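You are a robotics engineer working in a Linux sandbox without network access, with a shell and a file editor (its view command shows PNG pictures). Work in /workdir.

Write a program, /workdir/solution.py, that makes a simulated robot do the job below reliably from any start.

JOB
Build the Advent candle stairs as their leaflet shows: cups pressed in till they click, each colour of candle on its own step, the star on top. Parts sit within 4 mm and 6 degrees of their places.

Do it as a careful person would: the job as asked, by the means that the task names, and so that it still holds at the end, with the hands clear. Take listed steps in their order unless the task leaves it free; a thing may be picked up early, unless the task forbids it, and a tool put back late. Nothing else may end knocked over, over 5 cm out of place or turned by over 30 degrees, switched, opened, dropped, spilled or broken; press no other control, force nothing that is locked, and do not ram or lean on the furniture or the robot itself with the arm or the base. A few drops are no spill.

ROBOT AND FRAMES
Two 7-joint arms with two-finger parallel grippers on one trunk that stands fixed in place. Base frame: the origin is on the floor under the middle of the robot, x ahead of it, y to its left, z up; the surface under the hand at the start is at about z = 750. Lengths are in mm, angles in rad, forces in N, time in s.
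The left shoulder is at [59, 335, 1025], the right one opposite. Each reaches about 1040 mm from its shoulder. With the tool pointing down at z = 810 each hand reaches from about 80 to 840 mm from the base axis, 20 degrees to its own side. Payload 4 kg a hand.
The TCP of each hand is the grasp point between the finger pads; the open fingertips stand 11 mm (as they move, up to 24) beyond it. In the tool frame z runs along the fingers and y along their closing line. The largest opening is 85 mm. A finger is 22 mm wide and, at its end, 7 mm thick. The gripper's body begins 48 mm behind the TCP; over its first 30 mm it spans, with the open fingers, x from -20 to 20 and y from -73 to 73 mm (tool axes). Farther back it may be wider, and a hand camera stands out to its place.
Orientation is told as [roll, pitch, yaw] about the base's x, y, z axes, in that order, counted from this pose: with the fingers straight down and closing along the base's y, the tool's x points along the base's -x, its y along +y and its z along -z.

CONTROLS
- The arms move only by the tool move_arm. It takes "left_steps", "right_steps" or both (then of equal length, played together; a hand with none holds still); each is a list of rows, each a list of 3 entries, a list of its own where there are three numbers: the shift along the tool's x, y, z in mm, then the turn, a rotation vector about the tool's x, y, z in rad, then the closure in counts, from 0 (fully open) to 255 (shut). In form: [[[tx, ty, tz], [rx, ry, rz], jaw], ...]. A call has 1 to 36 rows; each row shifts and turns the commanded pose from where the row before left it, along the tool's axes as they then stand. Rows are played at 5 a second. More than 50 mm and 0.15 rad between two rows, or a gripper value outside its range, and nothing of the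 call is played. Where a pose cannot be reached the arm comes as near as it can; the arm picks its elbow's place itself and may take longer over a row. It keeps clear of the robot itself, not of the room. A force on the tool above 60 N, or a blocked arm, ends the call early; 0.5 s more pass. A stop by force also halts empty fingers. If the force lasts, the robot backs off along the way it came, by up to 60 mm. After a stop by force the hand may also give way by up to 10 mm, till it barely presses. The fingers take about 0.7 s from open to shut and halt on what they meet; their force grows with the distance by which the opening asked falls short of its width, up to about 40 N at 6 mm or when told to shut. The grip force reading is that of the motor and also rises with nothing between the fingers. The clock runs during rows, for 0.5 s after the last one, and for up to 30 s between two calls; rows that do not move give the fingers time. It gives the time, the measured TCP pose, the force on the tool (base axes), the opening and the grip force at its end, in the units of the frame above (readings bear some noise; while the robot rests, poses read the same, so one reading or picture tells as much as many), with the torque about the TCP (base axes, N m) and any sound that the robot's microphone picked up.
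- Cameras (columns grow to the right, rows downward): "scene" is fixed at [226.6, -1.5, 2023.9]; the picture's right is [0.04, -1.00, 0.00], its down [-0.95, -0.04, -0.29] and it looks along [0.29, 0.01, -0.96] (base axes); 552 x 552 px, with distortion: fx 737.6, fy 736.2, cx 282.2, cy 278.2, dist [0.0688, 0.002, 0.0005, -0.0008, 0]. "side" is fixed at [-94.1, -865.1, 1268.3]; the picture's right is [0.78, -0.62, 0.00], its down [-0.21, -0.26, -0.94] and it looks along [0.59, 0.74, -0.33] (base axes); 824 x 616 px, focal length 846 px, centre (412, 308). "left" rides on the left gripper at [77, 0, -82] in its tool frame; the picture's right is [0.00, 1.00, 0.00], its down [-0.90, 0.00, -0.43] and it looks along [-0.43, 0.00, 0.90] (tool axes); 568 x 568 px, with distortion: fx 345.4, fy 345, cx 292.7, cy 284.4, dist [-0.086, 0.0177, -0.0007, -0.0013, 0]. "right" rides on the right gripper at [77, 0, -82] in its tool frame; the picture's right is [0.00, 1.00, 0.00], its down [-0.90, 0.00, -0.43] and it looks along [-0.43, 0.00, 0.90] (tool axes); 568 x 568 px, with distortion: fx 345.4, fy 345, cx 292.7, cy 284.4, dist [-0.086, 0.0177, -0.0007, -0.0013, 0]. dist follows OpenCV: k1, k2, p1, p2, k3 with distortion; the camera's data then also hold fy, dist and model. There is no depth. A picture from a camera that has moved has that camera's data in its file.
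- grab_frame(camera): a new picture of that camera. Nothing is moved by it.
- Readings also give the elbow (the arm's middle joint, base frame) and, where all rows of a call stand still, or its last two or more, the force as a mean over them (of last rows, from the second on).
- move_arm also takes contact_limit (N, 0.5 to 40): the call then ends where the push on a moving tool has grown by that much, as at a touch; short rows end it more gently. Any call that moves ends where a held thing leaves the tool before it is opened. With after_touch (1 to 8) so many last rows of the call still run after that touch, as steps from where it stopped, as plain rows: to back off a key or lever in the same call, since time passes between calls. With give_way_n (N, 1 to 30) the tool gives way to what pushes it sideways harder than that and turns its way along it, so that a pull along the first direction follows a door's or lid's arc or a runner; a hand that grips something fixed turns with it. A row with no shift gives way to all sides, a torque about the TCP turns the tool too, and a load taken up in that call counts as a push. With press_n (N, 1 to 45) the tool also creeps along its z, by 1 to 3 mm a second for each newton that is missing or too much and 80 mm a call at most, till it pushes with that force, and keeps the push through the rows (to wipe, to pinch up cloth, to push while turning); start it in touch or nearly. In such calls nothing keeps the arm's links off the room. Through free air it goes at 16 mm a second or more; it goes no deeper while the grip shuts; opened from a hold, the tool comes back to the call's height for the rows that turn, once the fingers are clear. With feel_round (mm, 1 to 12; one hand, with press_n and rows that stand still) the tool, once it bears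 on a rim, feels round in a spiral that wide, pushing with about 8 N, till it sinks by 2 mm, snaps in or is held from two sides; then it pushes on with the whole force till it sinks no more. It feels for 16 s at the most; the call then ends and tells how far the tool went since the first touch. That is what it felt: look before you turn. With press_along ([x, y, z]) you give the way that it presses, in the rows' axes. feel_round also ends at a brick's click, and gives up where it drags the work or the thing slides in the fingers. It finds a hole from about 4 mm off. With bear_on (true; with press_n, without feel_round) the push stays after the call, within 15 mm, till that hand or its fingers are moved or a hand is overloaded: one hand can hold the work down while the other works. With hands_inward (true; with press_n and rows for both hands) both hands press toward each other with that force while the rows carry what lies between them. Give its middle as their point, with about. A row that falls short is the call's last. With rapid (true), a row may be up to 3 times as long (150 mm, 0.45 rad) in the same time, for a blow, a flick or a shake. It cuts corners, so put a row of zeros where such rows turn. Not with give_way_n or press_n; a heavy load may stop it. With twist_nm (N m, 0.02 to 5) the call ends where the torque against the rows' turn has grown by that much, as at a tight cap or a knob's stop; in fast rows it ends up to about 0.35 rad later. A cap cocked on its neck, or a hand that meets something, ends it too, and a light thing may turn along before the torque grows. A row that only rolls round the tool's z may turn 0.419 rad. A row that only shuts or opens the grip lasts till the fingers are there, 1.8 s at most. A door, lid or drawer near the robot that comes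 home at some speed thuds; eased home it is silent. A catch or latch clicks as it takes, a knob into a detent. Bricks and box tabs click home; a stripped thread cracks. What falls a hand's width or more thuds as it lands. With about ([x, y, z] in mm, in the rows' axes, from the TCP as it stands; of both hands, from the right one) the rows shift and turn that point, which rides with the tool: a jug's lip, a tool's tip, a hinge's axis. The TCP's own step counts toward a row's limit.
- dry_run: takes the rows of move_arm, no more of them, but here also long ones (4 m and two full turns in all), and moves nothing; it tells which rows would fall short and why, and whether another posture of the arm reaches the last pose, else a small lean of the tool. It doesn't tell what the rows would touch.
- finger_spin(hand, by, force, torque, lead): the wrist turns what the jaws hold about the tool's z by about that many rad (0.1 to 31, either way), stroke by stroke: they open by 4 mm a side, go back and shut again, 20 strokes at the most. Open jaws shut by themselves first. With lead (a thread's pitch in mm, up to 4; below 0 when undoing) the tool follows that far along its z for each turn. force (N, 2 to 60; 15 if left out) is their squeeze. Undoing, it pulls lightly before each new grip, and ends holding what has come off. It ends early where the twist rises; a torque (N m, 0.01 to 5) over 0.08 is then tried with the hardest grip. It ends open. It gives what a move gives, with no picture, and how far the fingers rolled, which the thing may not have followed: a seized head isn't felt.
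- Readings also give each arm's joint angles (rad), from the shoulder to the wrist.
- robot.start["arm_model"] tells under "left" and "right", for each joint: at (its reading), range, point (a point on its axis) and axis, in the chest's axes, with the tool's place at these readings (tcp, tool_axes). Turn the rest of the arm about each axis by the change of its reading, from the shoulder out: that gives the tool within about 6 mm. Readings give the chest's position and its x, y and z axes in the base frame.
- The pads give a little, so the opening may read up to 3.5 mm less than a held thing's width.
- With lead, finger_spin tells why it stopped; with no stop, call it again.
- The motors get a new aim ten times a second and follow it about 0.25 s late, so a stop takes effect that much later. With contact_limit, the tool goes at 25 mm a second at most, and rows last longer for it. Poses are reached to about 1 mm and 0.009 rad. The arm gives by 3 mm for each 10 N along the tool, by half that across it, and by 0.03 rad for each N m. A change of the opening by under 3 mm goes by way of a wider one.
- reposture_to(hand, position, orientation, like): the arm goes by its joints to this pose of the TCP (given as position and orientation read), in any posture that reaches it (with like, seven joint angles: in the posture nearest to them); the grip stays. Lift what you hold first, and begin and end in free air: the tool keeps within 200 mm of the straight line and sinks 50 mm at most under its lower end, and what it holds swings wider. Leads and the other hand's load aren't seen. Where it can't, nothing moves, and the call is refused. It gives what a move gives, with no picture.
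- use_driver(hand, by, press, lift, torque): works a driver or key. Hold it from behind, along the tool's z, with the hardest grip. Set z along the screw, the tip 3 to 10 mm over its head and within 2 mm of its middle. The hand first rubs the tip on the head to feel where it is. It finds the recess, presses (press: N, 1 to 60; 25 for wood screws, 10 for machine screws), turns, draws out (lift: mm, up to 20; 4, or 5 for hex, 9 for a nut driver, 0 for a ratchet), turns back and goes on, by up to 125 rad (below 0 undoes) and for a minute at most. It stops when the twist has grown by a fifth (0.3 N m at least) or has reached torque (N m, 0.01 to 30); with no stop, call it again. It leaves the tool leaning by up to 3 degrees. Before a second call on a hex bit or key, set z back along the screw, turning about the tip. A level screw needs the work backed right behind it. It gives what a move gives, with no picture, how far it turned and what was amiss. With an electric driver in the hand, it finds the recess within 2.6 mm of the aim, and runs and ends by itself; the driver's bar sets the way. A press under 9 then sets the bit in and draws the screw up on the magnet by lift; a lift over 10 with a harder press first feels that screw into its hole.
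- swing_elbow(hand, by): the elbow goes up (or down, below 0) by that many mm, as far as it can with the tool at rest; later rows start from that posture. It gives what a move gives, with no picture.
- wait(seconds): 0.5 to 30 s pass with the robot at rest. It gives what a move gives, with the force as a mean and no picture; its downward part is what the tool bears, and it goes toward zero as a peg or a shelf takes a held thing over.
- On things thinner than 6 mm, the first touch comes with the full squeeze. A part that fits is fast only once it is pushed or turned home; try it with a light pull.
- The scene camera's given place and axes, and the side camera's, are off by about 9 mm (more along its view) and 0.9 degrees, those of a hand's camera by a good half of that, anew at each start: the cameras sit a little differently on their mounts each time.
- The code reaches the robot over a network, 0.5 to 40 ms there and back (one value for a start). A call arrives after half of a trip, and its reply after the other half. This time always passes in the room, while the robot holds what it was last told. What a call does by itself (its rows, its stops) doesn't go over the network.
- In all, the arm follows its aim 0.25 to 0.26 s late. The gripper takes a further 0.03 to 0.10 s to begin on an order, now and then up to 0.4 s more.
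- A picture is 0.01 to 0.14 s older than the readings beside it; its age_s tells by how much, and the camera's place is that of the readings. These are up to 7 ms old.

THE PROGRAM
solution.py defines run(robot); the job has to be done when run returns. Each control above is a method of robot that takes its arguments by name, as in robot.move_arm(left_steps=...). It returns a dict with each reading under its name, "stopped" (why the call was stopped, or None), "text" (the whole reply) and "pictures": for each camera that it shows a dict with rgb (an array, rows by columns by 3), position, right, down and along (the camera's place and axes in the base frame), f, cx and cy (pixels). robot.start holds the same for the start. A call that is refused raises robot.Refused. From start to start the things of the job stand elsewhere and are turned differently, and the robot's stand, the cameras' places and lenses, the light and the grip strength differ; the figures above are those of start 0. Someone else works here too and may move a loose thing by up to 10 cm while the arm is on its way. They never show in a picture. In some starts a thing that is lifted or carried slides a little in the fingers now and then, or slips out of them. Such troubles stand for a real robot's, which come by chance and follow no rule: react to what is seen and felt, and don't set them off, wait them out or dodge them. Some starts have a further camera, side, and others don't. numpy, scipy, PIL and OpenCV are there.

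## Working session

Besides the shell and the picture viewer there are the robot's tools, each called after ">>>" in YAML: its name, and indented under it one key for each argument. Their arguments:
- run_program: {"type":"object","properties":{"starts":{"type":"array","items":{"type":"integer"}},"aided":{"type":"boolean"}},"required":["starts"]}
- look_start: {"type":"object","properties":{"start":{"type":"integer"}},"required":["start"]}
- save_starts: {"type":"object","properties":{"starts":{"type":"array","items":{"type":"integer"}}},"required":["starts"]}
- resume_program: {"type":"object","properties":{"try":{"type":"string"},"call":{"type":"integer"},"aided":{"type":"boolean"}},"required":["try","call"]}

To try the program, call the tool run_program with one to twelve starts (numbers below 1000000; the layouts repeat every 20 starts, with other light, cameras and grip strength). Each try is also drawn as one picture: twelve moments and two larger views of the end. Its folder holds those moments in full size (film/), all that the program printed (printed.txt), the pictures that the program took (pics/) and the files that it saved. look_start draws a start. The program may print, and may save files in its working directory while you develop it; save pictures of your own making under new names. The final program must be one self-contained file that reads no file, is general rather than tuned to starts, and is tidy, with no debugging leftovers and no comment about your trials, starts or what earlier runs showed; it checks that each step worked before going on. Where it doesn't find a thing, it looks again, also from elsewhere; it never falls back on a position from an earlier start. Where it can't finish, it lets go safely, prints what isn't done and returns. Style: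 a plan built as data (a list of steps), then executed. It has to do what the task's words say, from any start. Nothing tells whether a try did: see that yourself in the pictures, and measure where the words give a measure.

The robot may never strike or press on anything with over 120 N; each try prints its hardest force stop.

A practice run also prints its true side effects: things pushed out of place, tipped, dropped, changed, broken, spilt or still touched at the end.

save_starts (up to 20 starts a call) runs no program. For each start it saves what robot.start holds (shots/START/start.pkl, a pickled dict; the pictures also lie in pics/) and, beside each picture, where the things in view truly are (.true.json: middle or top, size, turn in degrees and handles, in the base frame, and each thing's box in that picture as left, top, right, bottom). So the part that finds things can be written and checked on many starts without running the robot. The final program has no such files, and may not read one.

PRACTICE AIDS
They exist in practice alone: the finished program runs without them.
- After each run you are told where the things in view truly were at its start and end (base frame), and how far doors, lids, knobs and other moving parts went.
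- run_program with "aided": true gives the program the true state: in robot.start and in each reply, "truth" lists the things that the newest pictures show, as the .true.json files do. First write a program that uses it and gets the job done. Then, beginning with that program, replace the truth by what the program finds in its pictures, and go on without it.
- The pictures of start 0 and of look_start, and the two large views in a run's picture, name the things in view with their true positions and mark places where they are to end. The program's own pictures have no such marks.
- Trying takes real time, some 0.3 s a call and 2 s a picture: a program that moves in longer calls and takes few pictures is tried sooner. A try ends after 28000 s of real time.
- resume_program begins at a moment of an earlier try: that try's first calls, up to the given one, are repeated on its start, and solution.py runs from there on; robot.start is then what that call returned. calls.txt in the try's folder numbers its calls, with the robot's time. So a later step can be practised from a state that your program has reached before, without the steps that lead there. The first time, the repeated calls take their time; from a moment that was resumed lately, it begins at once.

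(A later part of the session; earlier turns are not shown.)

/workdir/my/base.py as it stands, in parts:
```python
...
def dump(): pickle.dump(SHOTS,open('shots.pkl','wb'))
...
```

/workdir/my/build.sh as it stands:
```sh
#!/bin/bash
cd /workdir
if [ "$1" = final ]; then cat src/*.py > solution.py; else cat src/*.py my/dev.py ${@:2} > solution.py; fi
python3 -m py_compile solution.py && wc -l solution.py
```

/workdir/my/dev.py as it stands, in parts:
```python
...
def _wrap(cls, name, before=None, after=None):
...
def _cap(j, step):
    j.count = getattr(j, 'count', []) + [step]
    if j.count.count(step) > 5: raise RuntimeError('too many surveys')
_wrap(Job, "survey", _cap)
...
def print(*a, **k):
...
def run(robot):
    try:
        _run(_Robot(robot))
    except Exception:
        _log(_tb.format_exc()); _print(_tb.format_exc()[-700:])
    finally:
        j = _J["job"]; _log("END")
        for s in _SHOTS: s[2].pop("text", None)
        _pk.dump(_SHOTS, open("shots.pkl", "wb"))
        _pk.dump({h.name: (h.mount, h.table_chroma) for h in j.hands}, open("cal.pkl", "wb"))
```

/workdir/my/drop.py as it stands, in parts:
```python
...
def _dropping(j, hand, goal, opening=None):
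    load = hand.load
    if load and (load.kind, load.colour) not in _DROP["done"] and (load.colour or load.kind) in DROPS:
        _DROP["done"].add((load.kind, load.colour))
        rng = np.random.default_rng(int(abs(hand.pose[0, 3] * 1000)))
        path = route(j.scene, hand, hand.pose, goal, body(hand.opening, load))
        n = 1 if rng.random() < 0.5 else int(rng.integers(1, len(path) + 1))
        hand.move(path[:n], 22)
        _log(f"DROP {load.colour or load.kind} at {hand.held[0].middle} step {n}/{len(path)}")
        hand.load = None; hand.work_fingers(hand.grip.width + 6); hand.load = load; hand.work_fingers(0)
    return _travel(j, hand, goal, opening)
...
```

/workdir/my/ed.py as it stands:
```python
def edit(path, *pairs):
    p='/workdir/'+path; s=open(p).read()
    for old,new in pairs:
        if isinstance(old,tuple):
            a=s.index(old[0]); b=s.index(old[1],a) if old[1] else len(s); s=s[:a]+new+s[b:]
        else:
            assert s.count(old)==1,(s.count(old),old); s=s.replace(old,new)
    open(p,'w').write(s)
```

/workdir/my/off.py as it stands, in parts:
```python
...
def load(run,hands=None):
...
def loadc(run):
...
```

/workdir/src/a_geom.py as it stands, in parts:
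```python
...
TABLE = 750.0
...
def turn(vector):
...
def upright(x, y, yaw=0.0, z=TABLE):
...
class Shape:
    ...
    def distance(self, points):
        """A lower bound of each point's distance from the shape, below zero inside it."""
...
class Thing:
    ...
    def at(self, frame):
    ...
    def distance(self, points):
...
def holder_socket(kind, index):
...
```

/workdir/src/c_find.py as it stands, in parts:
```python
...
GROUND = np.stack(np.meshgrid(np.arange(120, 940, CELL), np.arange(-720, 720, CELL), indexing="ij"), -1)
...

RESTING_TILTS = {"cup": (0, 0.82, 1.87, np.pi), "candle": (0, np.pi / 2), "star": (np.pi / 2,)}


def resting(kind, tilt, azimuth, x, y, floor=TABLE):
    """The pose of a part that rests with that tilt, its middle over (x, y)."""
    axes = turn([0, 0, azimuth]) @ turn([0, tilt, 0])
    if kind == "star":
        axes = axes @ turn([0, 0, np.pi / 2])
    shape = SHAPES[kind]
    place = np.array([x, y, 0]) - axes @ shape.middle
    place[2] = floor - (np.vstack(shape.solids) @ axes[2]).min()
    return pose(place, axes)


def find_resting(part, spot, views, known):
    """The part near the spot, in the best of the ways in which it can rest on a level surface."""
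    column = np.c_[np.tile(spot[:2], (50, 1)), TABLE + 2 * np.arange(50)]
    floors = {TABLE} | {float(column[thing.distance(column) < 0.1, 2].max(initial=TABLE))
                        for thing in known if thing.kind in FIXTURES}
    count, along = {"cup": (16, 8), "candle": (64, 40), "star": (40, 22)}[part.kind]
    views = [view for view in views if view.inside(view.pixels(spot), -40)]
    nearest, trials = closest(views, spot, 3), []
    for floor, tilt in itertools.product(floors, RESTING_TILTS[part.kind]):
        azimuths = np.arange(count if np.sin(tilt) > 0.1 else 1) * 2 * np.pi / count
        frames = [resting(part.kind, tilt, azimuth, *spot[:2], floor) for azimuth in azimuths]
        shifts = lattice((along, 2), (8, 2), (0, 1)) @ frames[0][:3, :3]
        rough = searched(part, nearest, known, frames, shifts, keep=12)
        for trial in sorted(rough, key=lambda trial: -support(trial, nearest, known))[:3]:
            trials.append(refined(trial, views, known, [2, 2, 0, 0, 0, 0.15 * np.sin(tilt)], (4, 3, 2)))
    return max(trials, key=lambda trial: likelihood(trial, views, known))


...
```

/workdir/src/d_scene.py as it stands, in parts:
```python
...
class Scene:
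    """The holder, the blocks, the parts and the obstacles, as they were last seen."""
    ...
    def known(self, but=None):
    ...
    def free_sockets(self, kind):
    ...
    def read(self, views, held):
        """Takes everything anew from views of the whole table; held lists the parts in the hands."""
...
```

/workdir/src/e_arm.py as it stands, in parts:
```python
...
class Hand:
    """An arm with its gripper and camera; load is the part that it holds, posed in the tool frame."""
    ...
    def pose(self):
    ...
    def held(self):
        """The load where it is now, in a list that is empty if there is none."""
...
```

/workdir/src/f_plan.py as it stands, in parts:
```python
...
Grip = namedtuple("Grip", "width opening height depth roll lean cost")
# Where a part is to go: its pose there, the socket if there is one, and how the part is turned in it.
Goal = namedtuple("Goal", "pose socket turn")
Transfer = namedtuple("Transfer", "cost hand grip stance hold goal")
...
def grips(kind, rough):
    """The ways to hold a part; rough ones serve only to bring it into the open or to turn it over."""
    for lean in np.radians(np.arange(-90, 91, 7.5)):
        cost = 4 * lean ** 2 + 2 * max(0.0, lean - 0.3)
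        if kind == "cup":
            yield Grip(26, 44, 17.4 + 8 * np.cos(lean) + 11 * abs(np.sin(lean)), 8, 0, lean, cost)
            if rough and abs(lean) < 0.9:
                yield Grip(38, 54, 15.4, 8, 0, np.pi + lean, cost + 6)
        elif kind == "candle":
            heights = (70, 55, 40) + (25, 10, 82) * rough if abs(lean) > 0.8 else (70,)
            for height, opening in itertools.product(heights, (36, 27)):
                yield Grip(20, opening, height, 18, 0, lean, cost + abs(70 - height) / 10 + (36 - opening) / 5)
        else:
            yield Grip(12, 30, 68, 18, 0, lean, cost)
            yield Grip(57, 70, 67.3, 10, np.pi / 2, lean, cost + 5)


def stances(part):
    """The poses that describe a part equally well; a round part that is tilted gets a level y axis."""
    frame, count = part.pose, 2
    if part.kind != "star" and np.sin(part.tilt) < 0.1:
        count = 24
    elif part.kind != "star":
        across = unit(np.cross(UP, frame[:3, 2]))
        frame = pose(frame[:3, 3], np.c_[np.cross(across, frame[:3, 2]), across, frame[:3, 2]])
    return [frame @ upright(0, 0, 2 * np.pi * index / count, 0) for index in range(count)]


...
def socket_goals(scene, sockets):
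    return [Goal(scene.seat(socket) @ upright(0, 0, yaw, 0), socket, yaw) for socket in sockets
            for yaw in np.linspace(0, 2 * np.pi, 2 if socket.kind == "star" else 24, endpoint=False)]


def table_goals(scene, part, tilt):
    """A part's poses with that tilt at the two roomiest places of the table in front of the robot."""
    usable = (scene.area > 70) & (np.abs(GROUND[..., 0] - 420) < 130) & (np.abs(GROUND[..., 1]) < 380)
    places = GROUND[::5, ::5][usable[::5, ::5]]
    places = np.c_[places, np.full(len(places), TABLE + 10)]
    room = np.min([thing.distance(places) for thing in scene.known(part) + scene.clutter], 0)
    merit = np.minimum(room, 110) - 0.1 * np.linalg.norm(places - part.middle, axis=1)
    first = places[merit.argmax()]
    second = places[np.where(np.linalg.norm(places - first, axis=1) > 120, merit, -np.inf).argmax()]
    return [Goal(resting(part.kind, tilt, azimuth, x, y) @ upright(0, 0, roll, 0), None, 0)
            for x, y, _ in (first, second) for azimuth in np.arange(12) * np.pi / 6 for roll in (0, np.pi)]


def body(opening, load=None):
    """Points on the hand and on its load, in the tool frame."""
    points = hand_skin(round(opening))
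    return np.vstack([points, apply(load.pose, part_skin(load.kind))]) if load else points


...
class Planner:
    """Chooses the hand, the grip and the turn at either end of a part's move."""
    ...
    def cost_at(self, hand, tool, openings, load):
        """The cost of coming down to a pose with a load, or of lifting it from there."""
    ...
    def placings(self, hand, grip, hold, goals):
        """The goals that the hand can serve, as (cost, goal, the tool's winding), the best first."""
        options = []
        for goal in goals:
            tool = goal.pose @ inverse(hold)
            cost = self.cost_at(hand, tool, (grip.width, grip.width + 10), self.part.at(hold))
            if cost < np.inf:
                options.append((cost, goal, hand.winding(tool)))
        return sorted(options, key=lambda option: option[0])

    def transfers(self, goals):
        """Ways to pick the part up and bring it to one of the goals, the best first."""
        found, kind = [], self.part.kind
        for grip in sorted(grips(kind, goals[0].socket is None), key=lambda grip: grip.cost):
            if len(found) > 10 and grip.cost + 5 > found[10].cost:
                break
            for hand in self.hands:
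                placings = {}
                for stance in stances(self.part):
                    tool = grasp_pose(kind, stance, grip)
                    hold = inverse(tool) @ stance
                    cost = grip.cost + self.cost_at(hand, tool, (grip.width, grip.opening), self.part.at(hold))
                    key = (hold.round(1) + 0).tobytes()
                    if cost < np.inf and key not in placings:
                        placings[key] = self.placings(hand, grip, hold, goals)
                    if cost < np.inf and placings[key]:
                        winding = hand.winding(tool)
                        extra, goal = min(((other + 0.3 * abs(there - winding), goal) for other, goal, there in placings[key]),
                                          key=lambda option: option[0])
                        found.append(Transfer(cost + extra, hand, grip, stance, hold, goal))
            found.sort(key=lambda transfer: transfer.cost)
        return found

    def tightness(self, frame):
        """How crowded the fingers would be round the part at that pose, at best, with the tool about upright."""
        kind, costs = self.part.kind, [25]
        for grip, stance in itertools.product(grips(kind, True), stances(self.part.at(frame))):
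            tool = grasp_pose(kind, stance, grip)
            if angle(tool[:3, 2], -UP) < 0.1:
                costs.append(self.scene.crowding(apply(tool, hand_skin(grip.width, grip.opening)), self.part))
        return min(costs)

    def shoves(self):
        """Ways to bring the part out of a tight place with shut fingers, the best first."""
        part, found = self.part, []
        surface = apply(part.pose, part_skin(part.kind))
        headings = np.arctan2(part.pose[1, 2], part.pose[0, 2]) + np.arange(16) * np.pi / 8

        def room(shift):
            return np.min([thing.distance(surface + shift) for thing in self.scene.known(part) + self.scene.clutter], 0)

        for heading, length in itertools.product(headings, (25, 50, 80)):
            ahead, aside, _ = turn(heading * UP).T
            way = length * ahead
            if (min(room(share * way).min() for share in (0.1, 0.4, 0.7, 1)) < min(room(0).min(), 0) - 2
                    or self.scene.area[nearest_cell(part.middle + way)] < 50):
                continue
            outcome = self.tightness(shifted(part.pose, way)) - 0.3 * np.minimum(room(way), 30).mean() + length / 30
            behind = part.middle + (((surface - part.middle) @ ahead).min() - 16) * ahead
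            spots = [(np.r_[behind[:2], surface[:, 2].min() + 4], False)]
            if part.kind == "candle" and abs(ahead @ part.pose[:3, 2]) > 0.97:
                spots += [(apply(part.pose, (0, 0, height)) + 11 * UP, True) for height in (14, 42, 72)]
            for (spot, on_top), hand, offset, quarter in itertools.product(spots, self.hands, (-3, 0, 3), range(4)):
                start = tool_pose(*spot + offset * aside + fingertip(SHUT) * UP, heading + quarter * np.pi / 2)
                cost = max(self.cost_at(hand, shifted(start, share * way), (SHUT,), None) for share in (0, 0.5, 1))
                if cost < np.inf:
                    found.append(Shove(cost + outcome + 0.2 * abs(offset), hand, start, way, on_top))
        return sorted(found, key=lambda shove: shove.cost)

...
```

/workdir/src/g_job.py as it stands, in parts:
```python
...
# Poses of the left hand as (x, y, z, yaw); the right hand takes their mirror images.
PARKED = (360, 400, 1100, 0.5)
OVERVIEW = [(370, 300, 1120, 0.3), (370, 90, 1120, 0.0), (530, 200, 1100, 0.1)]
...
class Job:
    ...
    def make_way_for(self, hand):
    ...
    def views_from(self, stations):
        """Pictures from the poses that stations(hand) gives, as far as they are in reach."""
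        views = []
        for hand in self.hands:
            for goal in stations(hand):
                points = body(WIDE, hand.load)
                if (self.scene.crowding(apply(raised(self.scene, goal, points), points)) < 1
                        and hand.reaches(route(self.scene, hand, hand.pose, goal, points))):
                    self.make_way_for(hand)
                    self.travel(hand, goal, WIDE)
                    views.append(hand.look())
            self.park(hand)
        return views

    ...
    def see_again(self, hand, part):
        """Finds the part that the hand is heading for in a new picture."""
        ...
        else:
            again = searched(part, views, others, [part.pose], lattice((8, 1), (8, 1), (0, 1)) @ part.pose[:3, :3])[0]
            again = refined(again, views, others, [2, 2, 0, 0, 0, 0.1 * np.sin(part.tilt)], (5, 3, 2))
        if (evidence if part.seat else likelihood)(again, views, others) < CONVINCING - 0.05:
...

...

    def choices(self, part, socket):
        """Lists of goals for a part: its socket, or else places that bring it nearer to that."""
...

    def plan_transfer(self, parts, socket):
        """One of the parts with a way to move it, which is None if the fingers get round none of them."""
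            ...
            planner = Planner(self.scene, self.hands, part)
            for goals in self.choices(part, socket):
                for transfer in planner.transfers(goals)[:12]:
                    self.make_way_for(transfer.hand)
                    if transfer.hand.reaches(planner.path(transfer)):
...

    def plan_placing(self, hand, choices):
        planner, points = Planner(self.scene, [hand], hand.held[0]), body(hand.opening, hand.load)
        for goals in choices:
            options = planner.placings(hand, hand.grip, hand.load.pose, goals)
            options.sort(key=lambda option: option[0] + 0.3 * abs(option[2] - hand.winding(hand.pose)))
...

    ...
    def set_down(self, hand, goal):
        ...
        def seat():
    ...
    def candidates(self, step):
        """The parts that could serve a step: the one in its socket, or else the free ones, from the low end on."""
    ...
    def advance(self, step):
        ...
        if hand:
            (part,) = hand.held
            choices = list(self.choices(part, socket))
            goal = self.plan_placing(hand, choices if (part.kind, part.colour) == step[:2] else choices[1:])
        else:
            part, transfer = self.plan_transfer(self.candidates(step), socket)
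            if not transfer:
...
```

View /workdir/runs/009_start29/film.png

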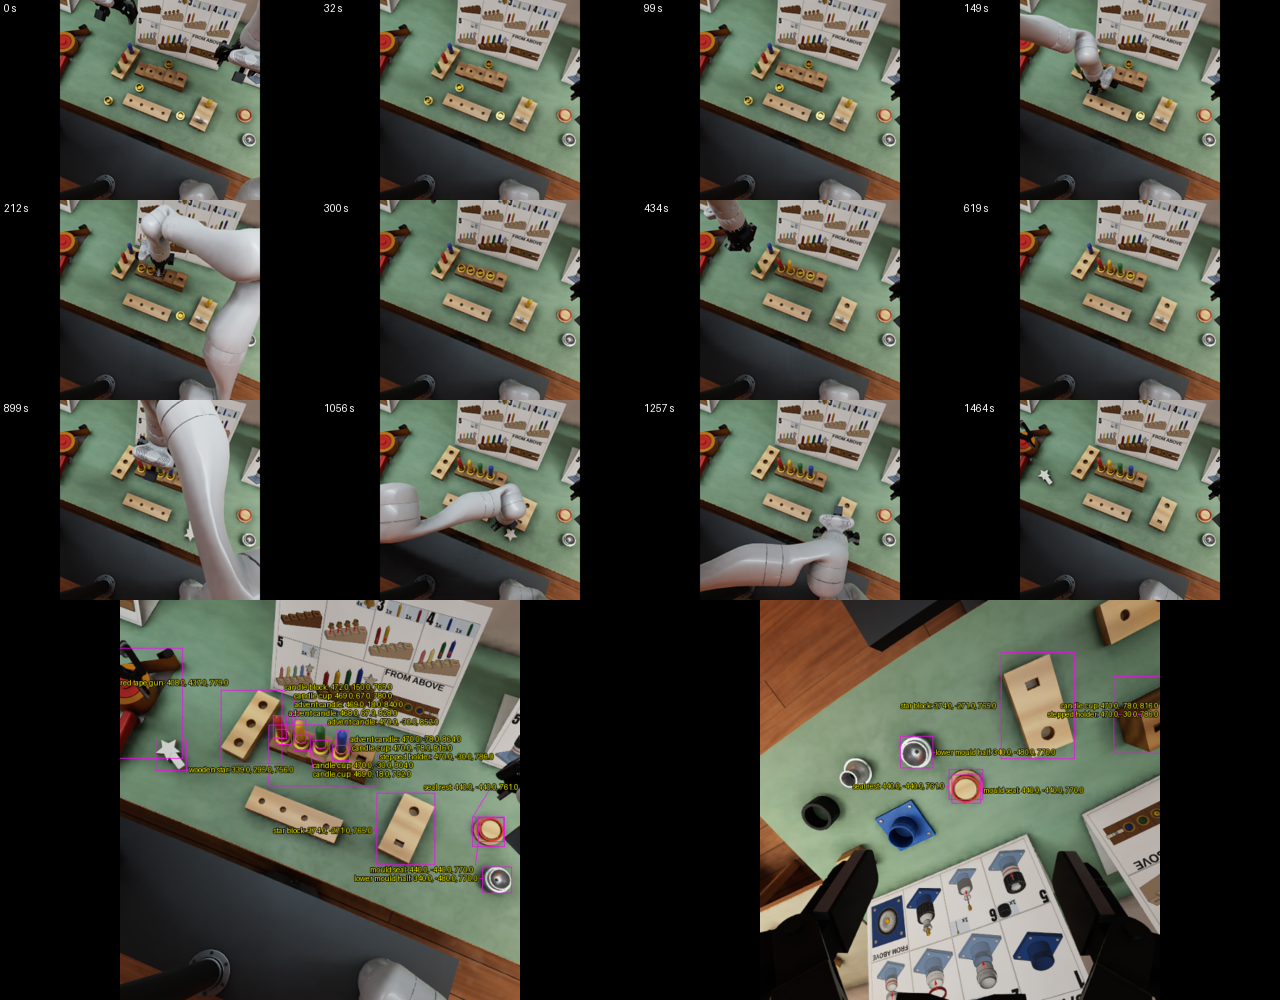

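```bash
cd /workdir; python3 - <<'E'
exec(open('my/ed.py').read())
edit('src/c_find.py',('"star": (np.pi / 2,)}','"star": (0, np.pi / 2)}'),
('''    if kind == "star":
        axes = axes @ turn([0, 0, np.pi / 2])
''','''    if kind == "star":
        axes = axes @ turn([0, 0, np.pi / 2])
'''),
("azimuths = np.arange(count if np.sin(tilt) > 0.1 else 1) * 2 * np.pi / count","azimuths = np.arange(1 if is_round(part.kind, tilt) else count) * 2 * np.pi / count"),
("[2, 2, 0, 0, 0, 0.15 * np.sin(tilt)]","[2, 2, 0, 0, 0, 0 if is_round(part.kind, tilt) else 0.12]"),
('def resting(','''def is_round(kind, tilt):
    """Whether a part with that tilt is the same from all sides."""
    return kind != "star" and np.sin(tilt) < 0.1


def resting('''))
edit('src/f_plan.py',('''            yield Grip(57, 70, 67.3, 10, np.pi / 2, lean, cost + 5)
''','''            yield Grip(57, 70, 67.3, 10, np.pi / 2, lean, cost + 5)
            if abs(lean) > 0.75:
                yield Grip(35, 48, 32, 10, np.pi / 2, lean, cost + 5)
            if rough and abs(lean) > 1.2:
                yield Grip(20, 34, 14, 10, np.pi / 2, lean, cost + 5)
'''),
('''    if part.kind != "star" and np.sin(part.tilt) < 0.1:
''','''    if is_round(part.kind, part.tilt):
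'''),
('''Goal = namedtuple("Goal", "pose socket turn")''','''Goal = namedtuple("Goal", "pose socket turn cost")'''),
("Goal(scene.seat(socket) @ upright(0, 0, yaw, 0), socket, yaw)","Goal(scene.seat(socket) @ upright(0, 0, yaw, 0), socket, yaw, 0)"),
(('def table_goals(','def body('),'''def open_places(scene, part):
    """Three roomy places on the table in front of the robot, near the part if there are such."""
    usable = (scene.area > 70) & (np.abs(GROUND[..., 0] - 440) < 150) & (np.abs(GROUND[..., 1]) < 380)
    places = GROUND[::3, ::3][usable[::3, ::3]]
    places = np.c_[places, np.full(len(places), TABLE + 10)]
    room = np.min([thing.distance(places) for thing in scene.known(part) + scene.clutter], 0)
    merit = np.minimum(room, 75) - 0.05 * np.linalg.norm(places - part.middle, axis=1)
    for _ in range(3):
        best = places[merit.argmax()]
        merit[np.linalg.norm(places - best, axis=1) < 110] = -np.inf
        yield best[:2]


'''),
("cost = self.cost_at(hand, tool, (grip.width, grip.width + 10), self.part.at(hold))","cost = goal.cost + self.cost_at(hand, tool, (grip.width, grip.width + 10), self.part.at(hold))"),
('''    def transfers(self, goals):
        """Ways to pick the part up and bring it to one of the goals, the best first."""
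        found, kind = [], self.part.kind
        for grip in sorted(grips(kind, goals[0].socket is None), key=lambda grip: grip.cost):
            if len(found) > 10 and grip.cost + 5 > found[10].cost:
                break
''','''    def transfers(self, goals, count, frame=None):
        """The best ways to pick the part up, where it is or else at frame, and bring it to one of the goals."""
        found, kind = [], self.part.kind
        for grip in sorted(grips(kind, not all(goal.socket for goal in goals)), key=lambda grip: grip.cost):
            if len(found) >= count and grip.cost + 5 > found[count - 1].cost:
                break
'''),
("for stance in stances(self.part):\n                    tool","for stance in stances(self.part if frame is None else self.part.at(frame)):\n                    tool"),
('''            found.sort(key=lambda transfer: transfer.cost)
        return found
''','''            found.sort(key=lambda transfer: transfer.cost)
        return found[:count]

    def goal_lists(self, socket):
        """Lists of goals for the part: its socket, then other sockets, then places on the table.

        A place on the table costs as much as the move from there to a socket would.
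        """
        kind = self.part.kind
        sockets = [socket] * bool(socket) + self.scene.free_sockets(kind)
        yield socket_goals(self.scene, sockets[:1])
        yield socket_goals(self.scene, sockets[1:])
        onward = socket_goals(self.scene, sockets)[::1 if kind == "star" else 3]
        for tilt in RESTING_TILTS[kind]:
            goals = []
            for place, azimuth in itertools.product(open_places(self.scene, self.part), np.arange(8) * np.pi / 4):
                frame = resting(kind, tilt, azimuth, *place)
                if azimuth == 0 or not is_round(kind, tilt):
                    cost = min([60] + [transfer.cost for transfer in self.transfers(onward, 1, frame)])
                goals += [Goal(frame @ upright(0, 0, roll, 0), None, 0, cost) for roll in (0, np.pi)]
            yield goals
'''),
("            spots = [(np.r_[behind[:2], surface[:, 2].min() + 4], False)]\n","            spots = [(np.r_[behind[:2], surface[:, 2].min() + 4], False)]\n"),
("itertools.product(headings, (25, 50, 80))","itertools.product(headings, (35, 60, 90))"))
edit('src/g_job.py',("PARKED = (360, 400, 1100, 0.5)","PARKED = (310, 530, 1100, 0.8)"),
(('    def choices(','    def plan_transfer('),''),
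('''            for goals in self.choices(part, socket):
                for transfer in planner.transfers(goals)[:12]:
''','''            for goals in planner.goal_lists(socket):
                for transfer in planner.transfers(goals, 12):
'''),
('''    def plan_placing(self, hand, choices):
''','''    def plan_placing(self, hand, socket):
'''),
("        for goals in choices:\n","        for goals in planner.goal_lists(socket):\n"),
('''            (part,) = hand.held
            choices = list(self.choices(part, socket))
            goal = self.plan_placing(hand, choices if (part.kind, part.colour) == step[:2] else choices[1:])
''','''            goal = self.plan_placing(hand, socket if (hand.load.kind, hand.load.colour) == step[:2] else None)
'''),
('''                    (part,) = hand.held
                    tilts = RESTING_TILTS[part.kind]
                    self.set_down(hand, self.plan_placing(hand, (table_goals(self.scene, part, tilt) for tilt in tilts)))
''','''                    self.set_down(hand, self.plan_placing(hand, None, ()))
'''),
("[2, 2, 0, 0, 0, 0.1 * np.sin(part.tilt)], (5, 3, 2))","[2, 2, 0, 0, 0, 0 if is_round(part.kind, part.tilt) else 0.1], (5, 3, 2))"))
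E
grep -n "plan_placing" -A12 src/g_job.py | sed -n 1,16p
```

```text
202:    def plan_placing(self, hand, socket):
203-        planner, points = Planner(self.scene, [hand], hand.held[0]), body(hand.opening, hand.load)
204-        for goals in planner.goal_lists(socket):
205-            options = planner.placings(hand, hand.grip, hand.load.pose, goals)
206-            options.sort(key=lambda option: option[0] + 0.3 * abs(option[2] - hand.winding(hand.pose)))
207-            for _, goal, _ in options[:8]:
208-                tool = goal.pose @ inverse(hand.load.pose)
209-                if hand.reaches([*route(self.scene, hand, hand.pose, tool, points), tool]):
210-                    return goal
211-        raise Trouble(f"there is no way to put the {hand.load.kind} down")
212-
213-    def pick(self, part, transfer):
214-        """Grips a part; tells whether it did, or needs a new plan."""
--
359:            goal = self.plan_placing(hand, socket if (hand.load.kind, hand.load.colour) == step[:2] else None)
360-        else:
```

```bash
cd /workdir; python3 - <<'E'
exec(open('my/ed.py').read())
edit('src/f_plan.py',(('    def goal_lists(','        onward = '),'''    def goal_lists(self, sockets):
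        """Lists of goals for the part: the first of the sockets, then the others, then places on the table.

        A place on the table costs as much as the move from there to a socket would.
        """
        kind = self.part.kind
        yield socket_goals(self.scene, sockets[:1])
        yield socket_goals(self.scene, sockets[1:])
'''),
("            if len(found) >= count and grip.cost + 5 > found[count - 1].cost:","            if not goals or len(found) >= count and grip.cost + 5 > found[count - 1].cost:"))
edit('src/g_job.py',("def plan_transfer(self, parts, socket):","def plan_transfer(self, parts, sockets):"),
('''            for goals in planner.goal_lists(socket):
                for transfer''','''            for goals in planner.goal_lists(sockets):
                for transfer'''),
('''    def plan_placing(self, hand, socket):
        planner, points = Planner(self.scene, [hand], hand.held[0]), body(hand.opening, hand.load)
        for goals in planner.goal_lists(socket):
''','''    def plan_placing(self, hand, sockets):
        planner, points = Planner(self.scene, self.hands, hand.held[0]), body(hand.opening, hand.load)
        self.make_way_for(hand)
        for goals in planner.goal_lists(sockets):
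'''),
("            goal = self.plan_placing(hand, socket if (hand.load.kind, hand.load.colour) == step[:2] else None)\n",
"            wanted = [socket] if (hand.load.kind, hand.load.colour) == step[:2] else []\n            goal = self.plan_placing(hand, wanted + self.scene.free_sockets(hand.load.kind))\n"),
("self.plan_transfer(self.candidates(step), socket)","self.plan_transfer(self.candidates(step), [socket, *self.scene.free_sockets(socket.kind)])"),
('''                    self.make_way_for(hand)
                    self.set_down(hand, self.plan_placing(hand, None, ()))
''','''                    self.set_down(hand, self.plan_placing(hand, []))
'''))
E
cat > my/t2.py <<'E'
exec(open('/workdir/my/off.py').read())
st=pickle.load(open('shots/9/start.pkl','rb')); H=[Hand(None,n,st) for n in('left','right')]
hands,V=loadc('009_start29')
s=Scene(); s.clicked={holder_socket('cup',i) for i in range(4)}
s.read(V[93:99],[]); part=[p for p in s.parts if p.kind=='star'][0]
pickle.dump(part.pose,open('/tmp/p.pkl','wb'))
def show(part):
    t=time.time(); P=Planner(s,H,part); socks=[holder_socket('star',4),*s.free_sockets('star')]
    for goals in P.goal_lists(socks):
        tr=P.transfers(goals,12); print(round(time.time()-t,1),len(goals),len(tr),[(round(x.cost,1),x.hand.name,x.grip.width,round(np.degrees(x.grip.lean)),x.goal.pose[:3,3],round(x.goal.cost,1)) for x in tr[:2]])
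show(part)
for az in (0,1.57,3.14,4.71):
    part.pose=resting('star',np.pi/2,az,560,-200); show(part) if az==0 else None
    P=Planner(s,H,part); print(az,[(round(x.cost,1),x.hand.name,x.grip.width,round(np.degrees(x.grip.lean)),x.goal.socket[0]) for x in P.transfers(socket_goals(s,[holder_socket('star',4),*s.free_sockets('star')]),2)])
E
python3 my/t2.py
```

```text
1.5 2 6 [(np.float64(28.2), 'left', 35, -53, array([ 469.72, -125.22,  806.  ]), 0), (np.float64(28.6), 'left', 35, -45, array([ 469.72, -125.22,  806.  ]), 0)]
2.0 2 9 [(np.float64(22.9), 'left', 57, -60, array([ 334.02, -267.07,  764.  ]), 0), (np.float64(23.7), 'left', 57, -53, array([ 334.02, -267.07,  764.  ]), 0)]
13.3 48 4 [(np.float64(26.3), 'left', 35, -45, array([312., 192., 750.]), np.float64(7.4)), (np.float64(28.6), 'left', 57, -60, array([312., 192., 750.]), np.float64(7.4))]
34.8 48 12 [(np.float64(38.4), 'left', 35, -60, array([280.89, 160.89, 756.  ]), np.float64(21.5)), (np.float64(38.7), 'left', 35, -68, array([488., 276., 756.]), np.float64(19.0))]
0.4 2 0 []
0.7 2 0 []
9.7 48 0 []
29.2 48 9 [(np.float64(41.0), 'right', 20, -75, array([ 528., -196.,  756.]), np.float64(19.0)), (np.float64(41.1), 'right', 20, -82, array([ 528., -196.,  756.]), np.float64(19.0))]
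0 []
1.57 [(np.float64(35.8), 'left', 35, 68, 'star block'), (np.float64(38.5), 'left', 35, 75, 'star block')]
3.14 [(np.float64(29.0), 'right', 35, -53, 'star block'), (np.float64(31.2), 'left', 35, -53, 'star block')]
4.71 [(np.float64(35.7), 'right', 35, -53, 'star block'), (np.float64(39.4), 'right', 35, 60, 'star block')]
```

```bash
cd /workdir; cat > my/which.py <<'E'
DROPS = set()
def _choose(j, r):
    rng = np.random.default_rng(int(abs(r.start["left_position"][0] * 977 + r.start["right_position"][1] * 13)))
    DROPS.update(rng.choice(["cup", "red", "yellow", "green", "blue", "star"], 2, replace=False, p=[.25, .12, .12, .12, .14, .25]))
_wrap(Job, "__init__", _choose)
E
sed -i 's/n = 1 if rng.random() < 0.5 else/n = 1 if rng.random() < 0.3 else/' my/drop.py; sed -i "s/j.count.count(step) > 5/j.count.count(step) > 4/" my/dev.py; sed -i 's/_print(_tb.format_exc()\[-700:\])/_print(_tb.format_exc()[-200:])/' my/dev.py;  my/build.sh dev my/drop.py my/which.py
```

```text
1908 solution.py
```

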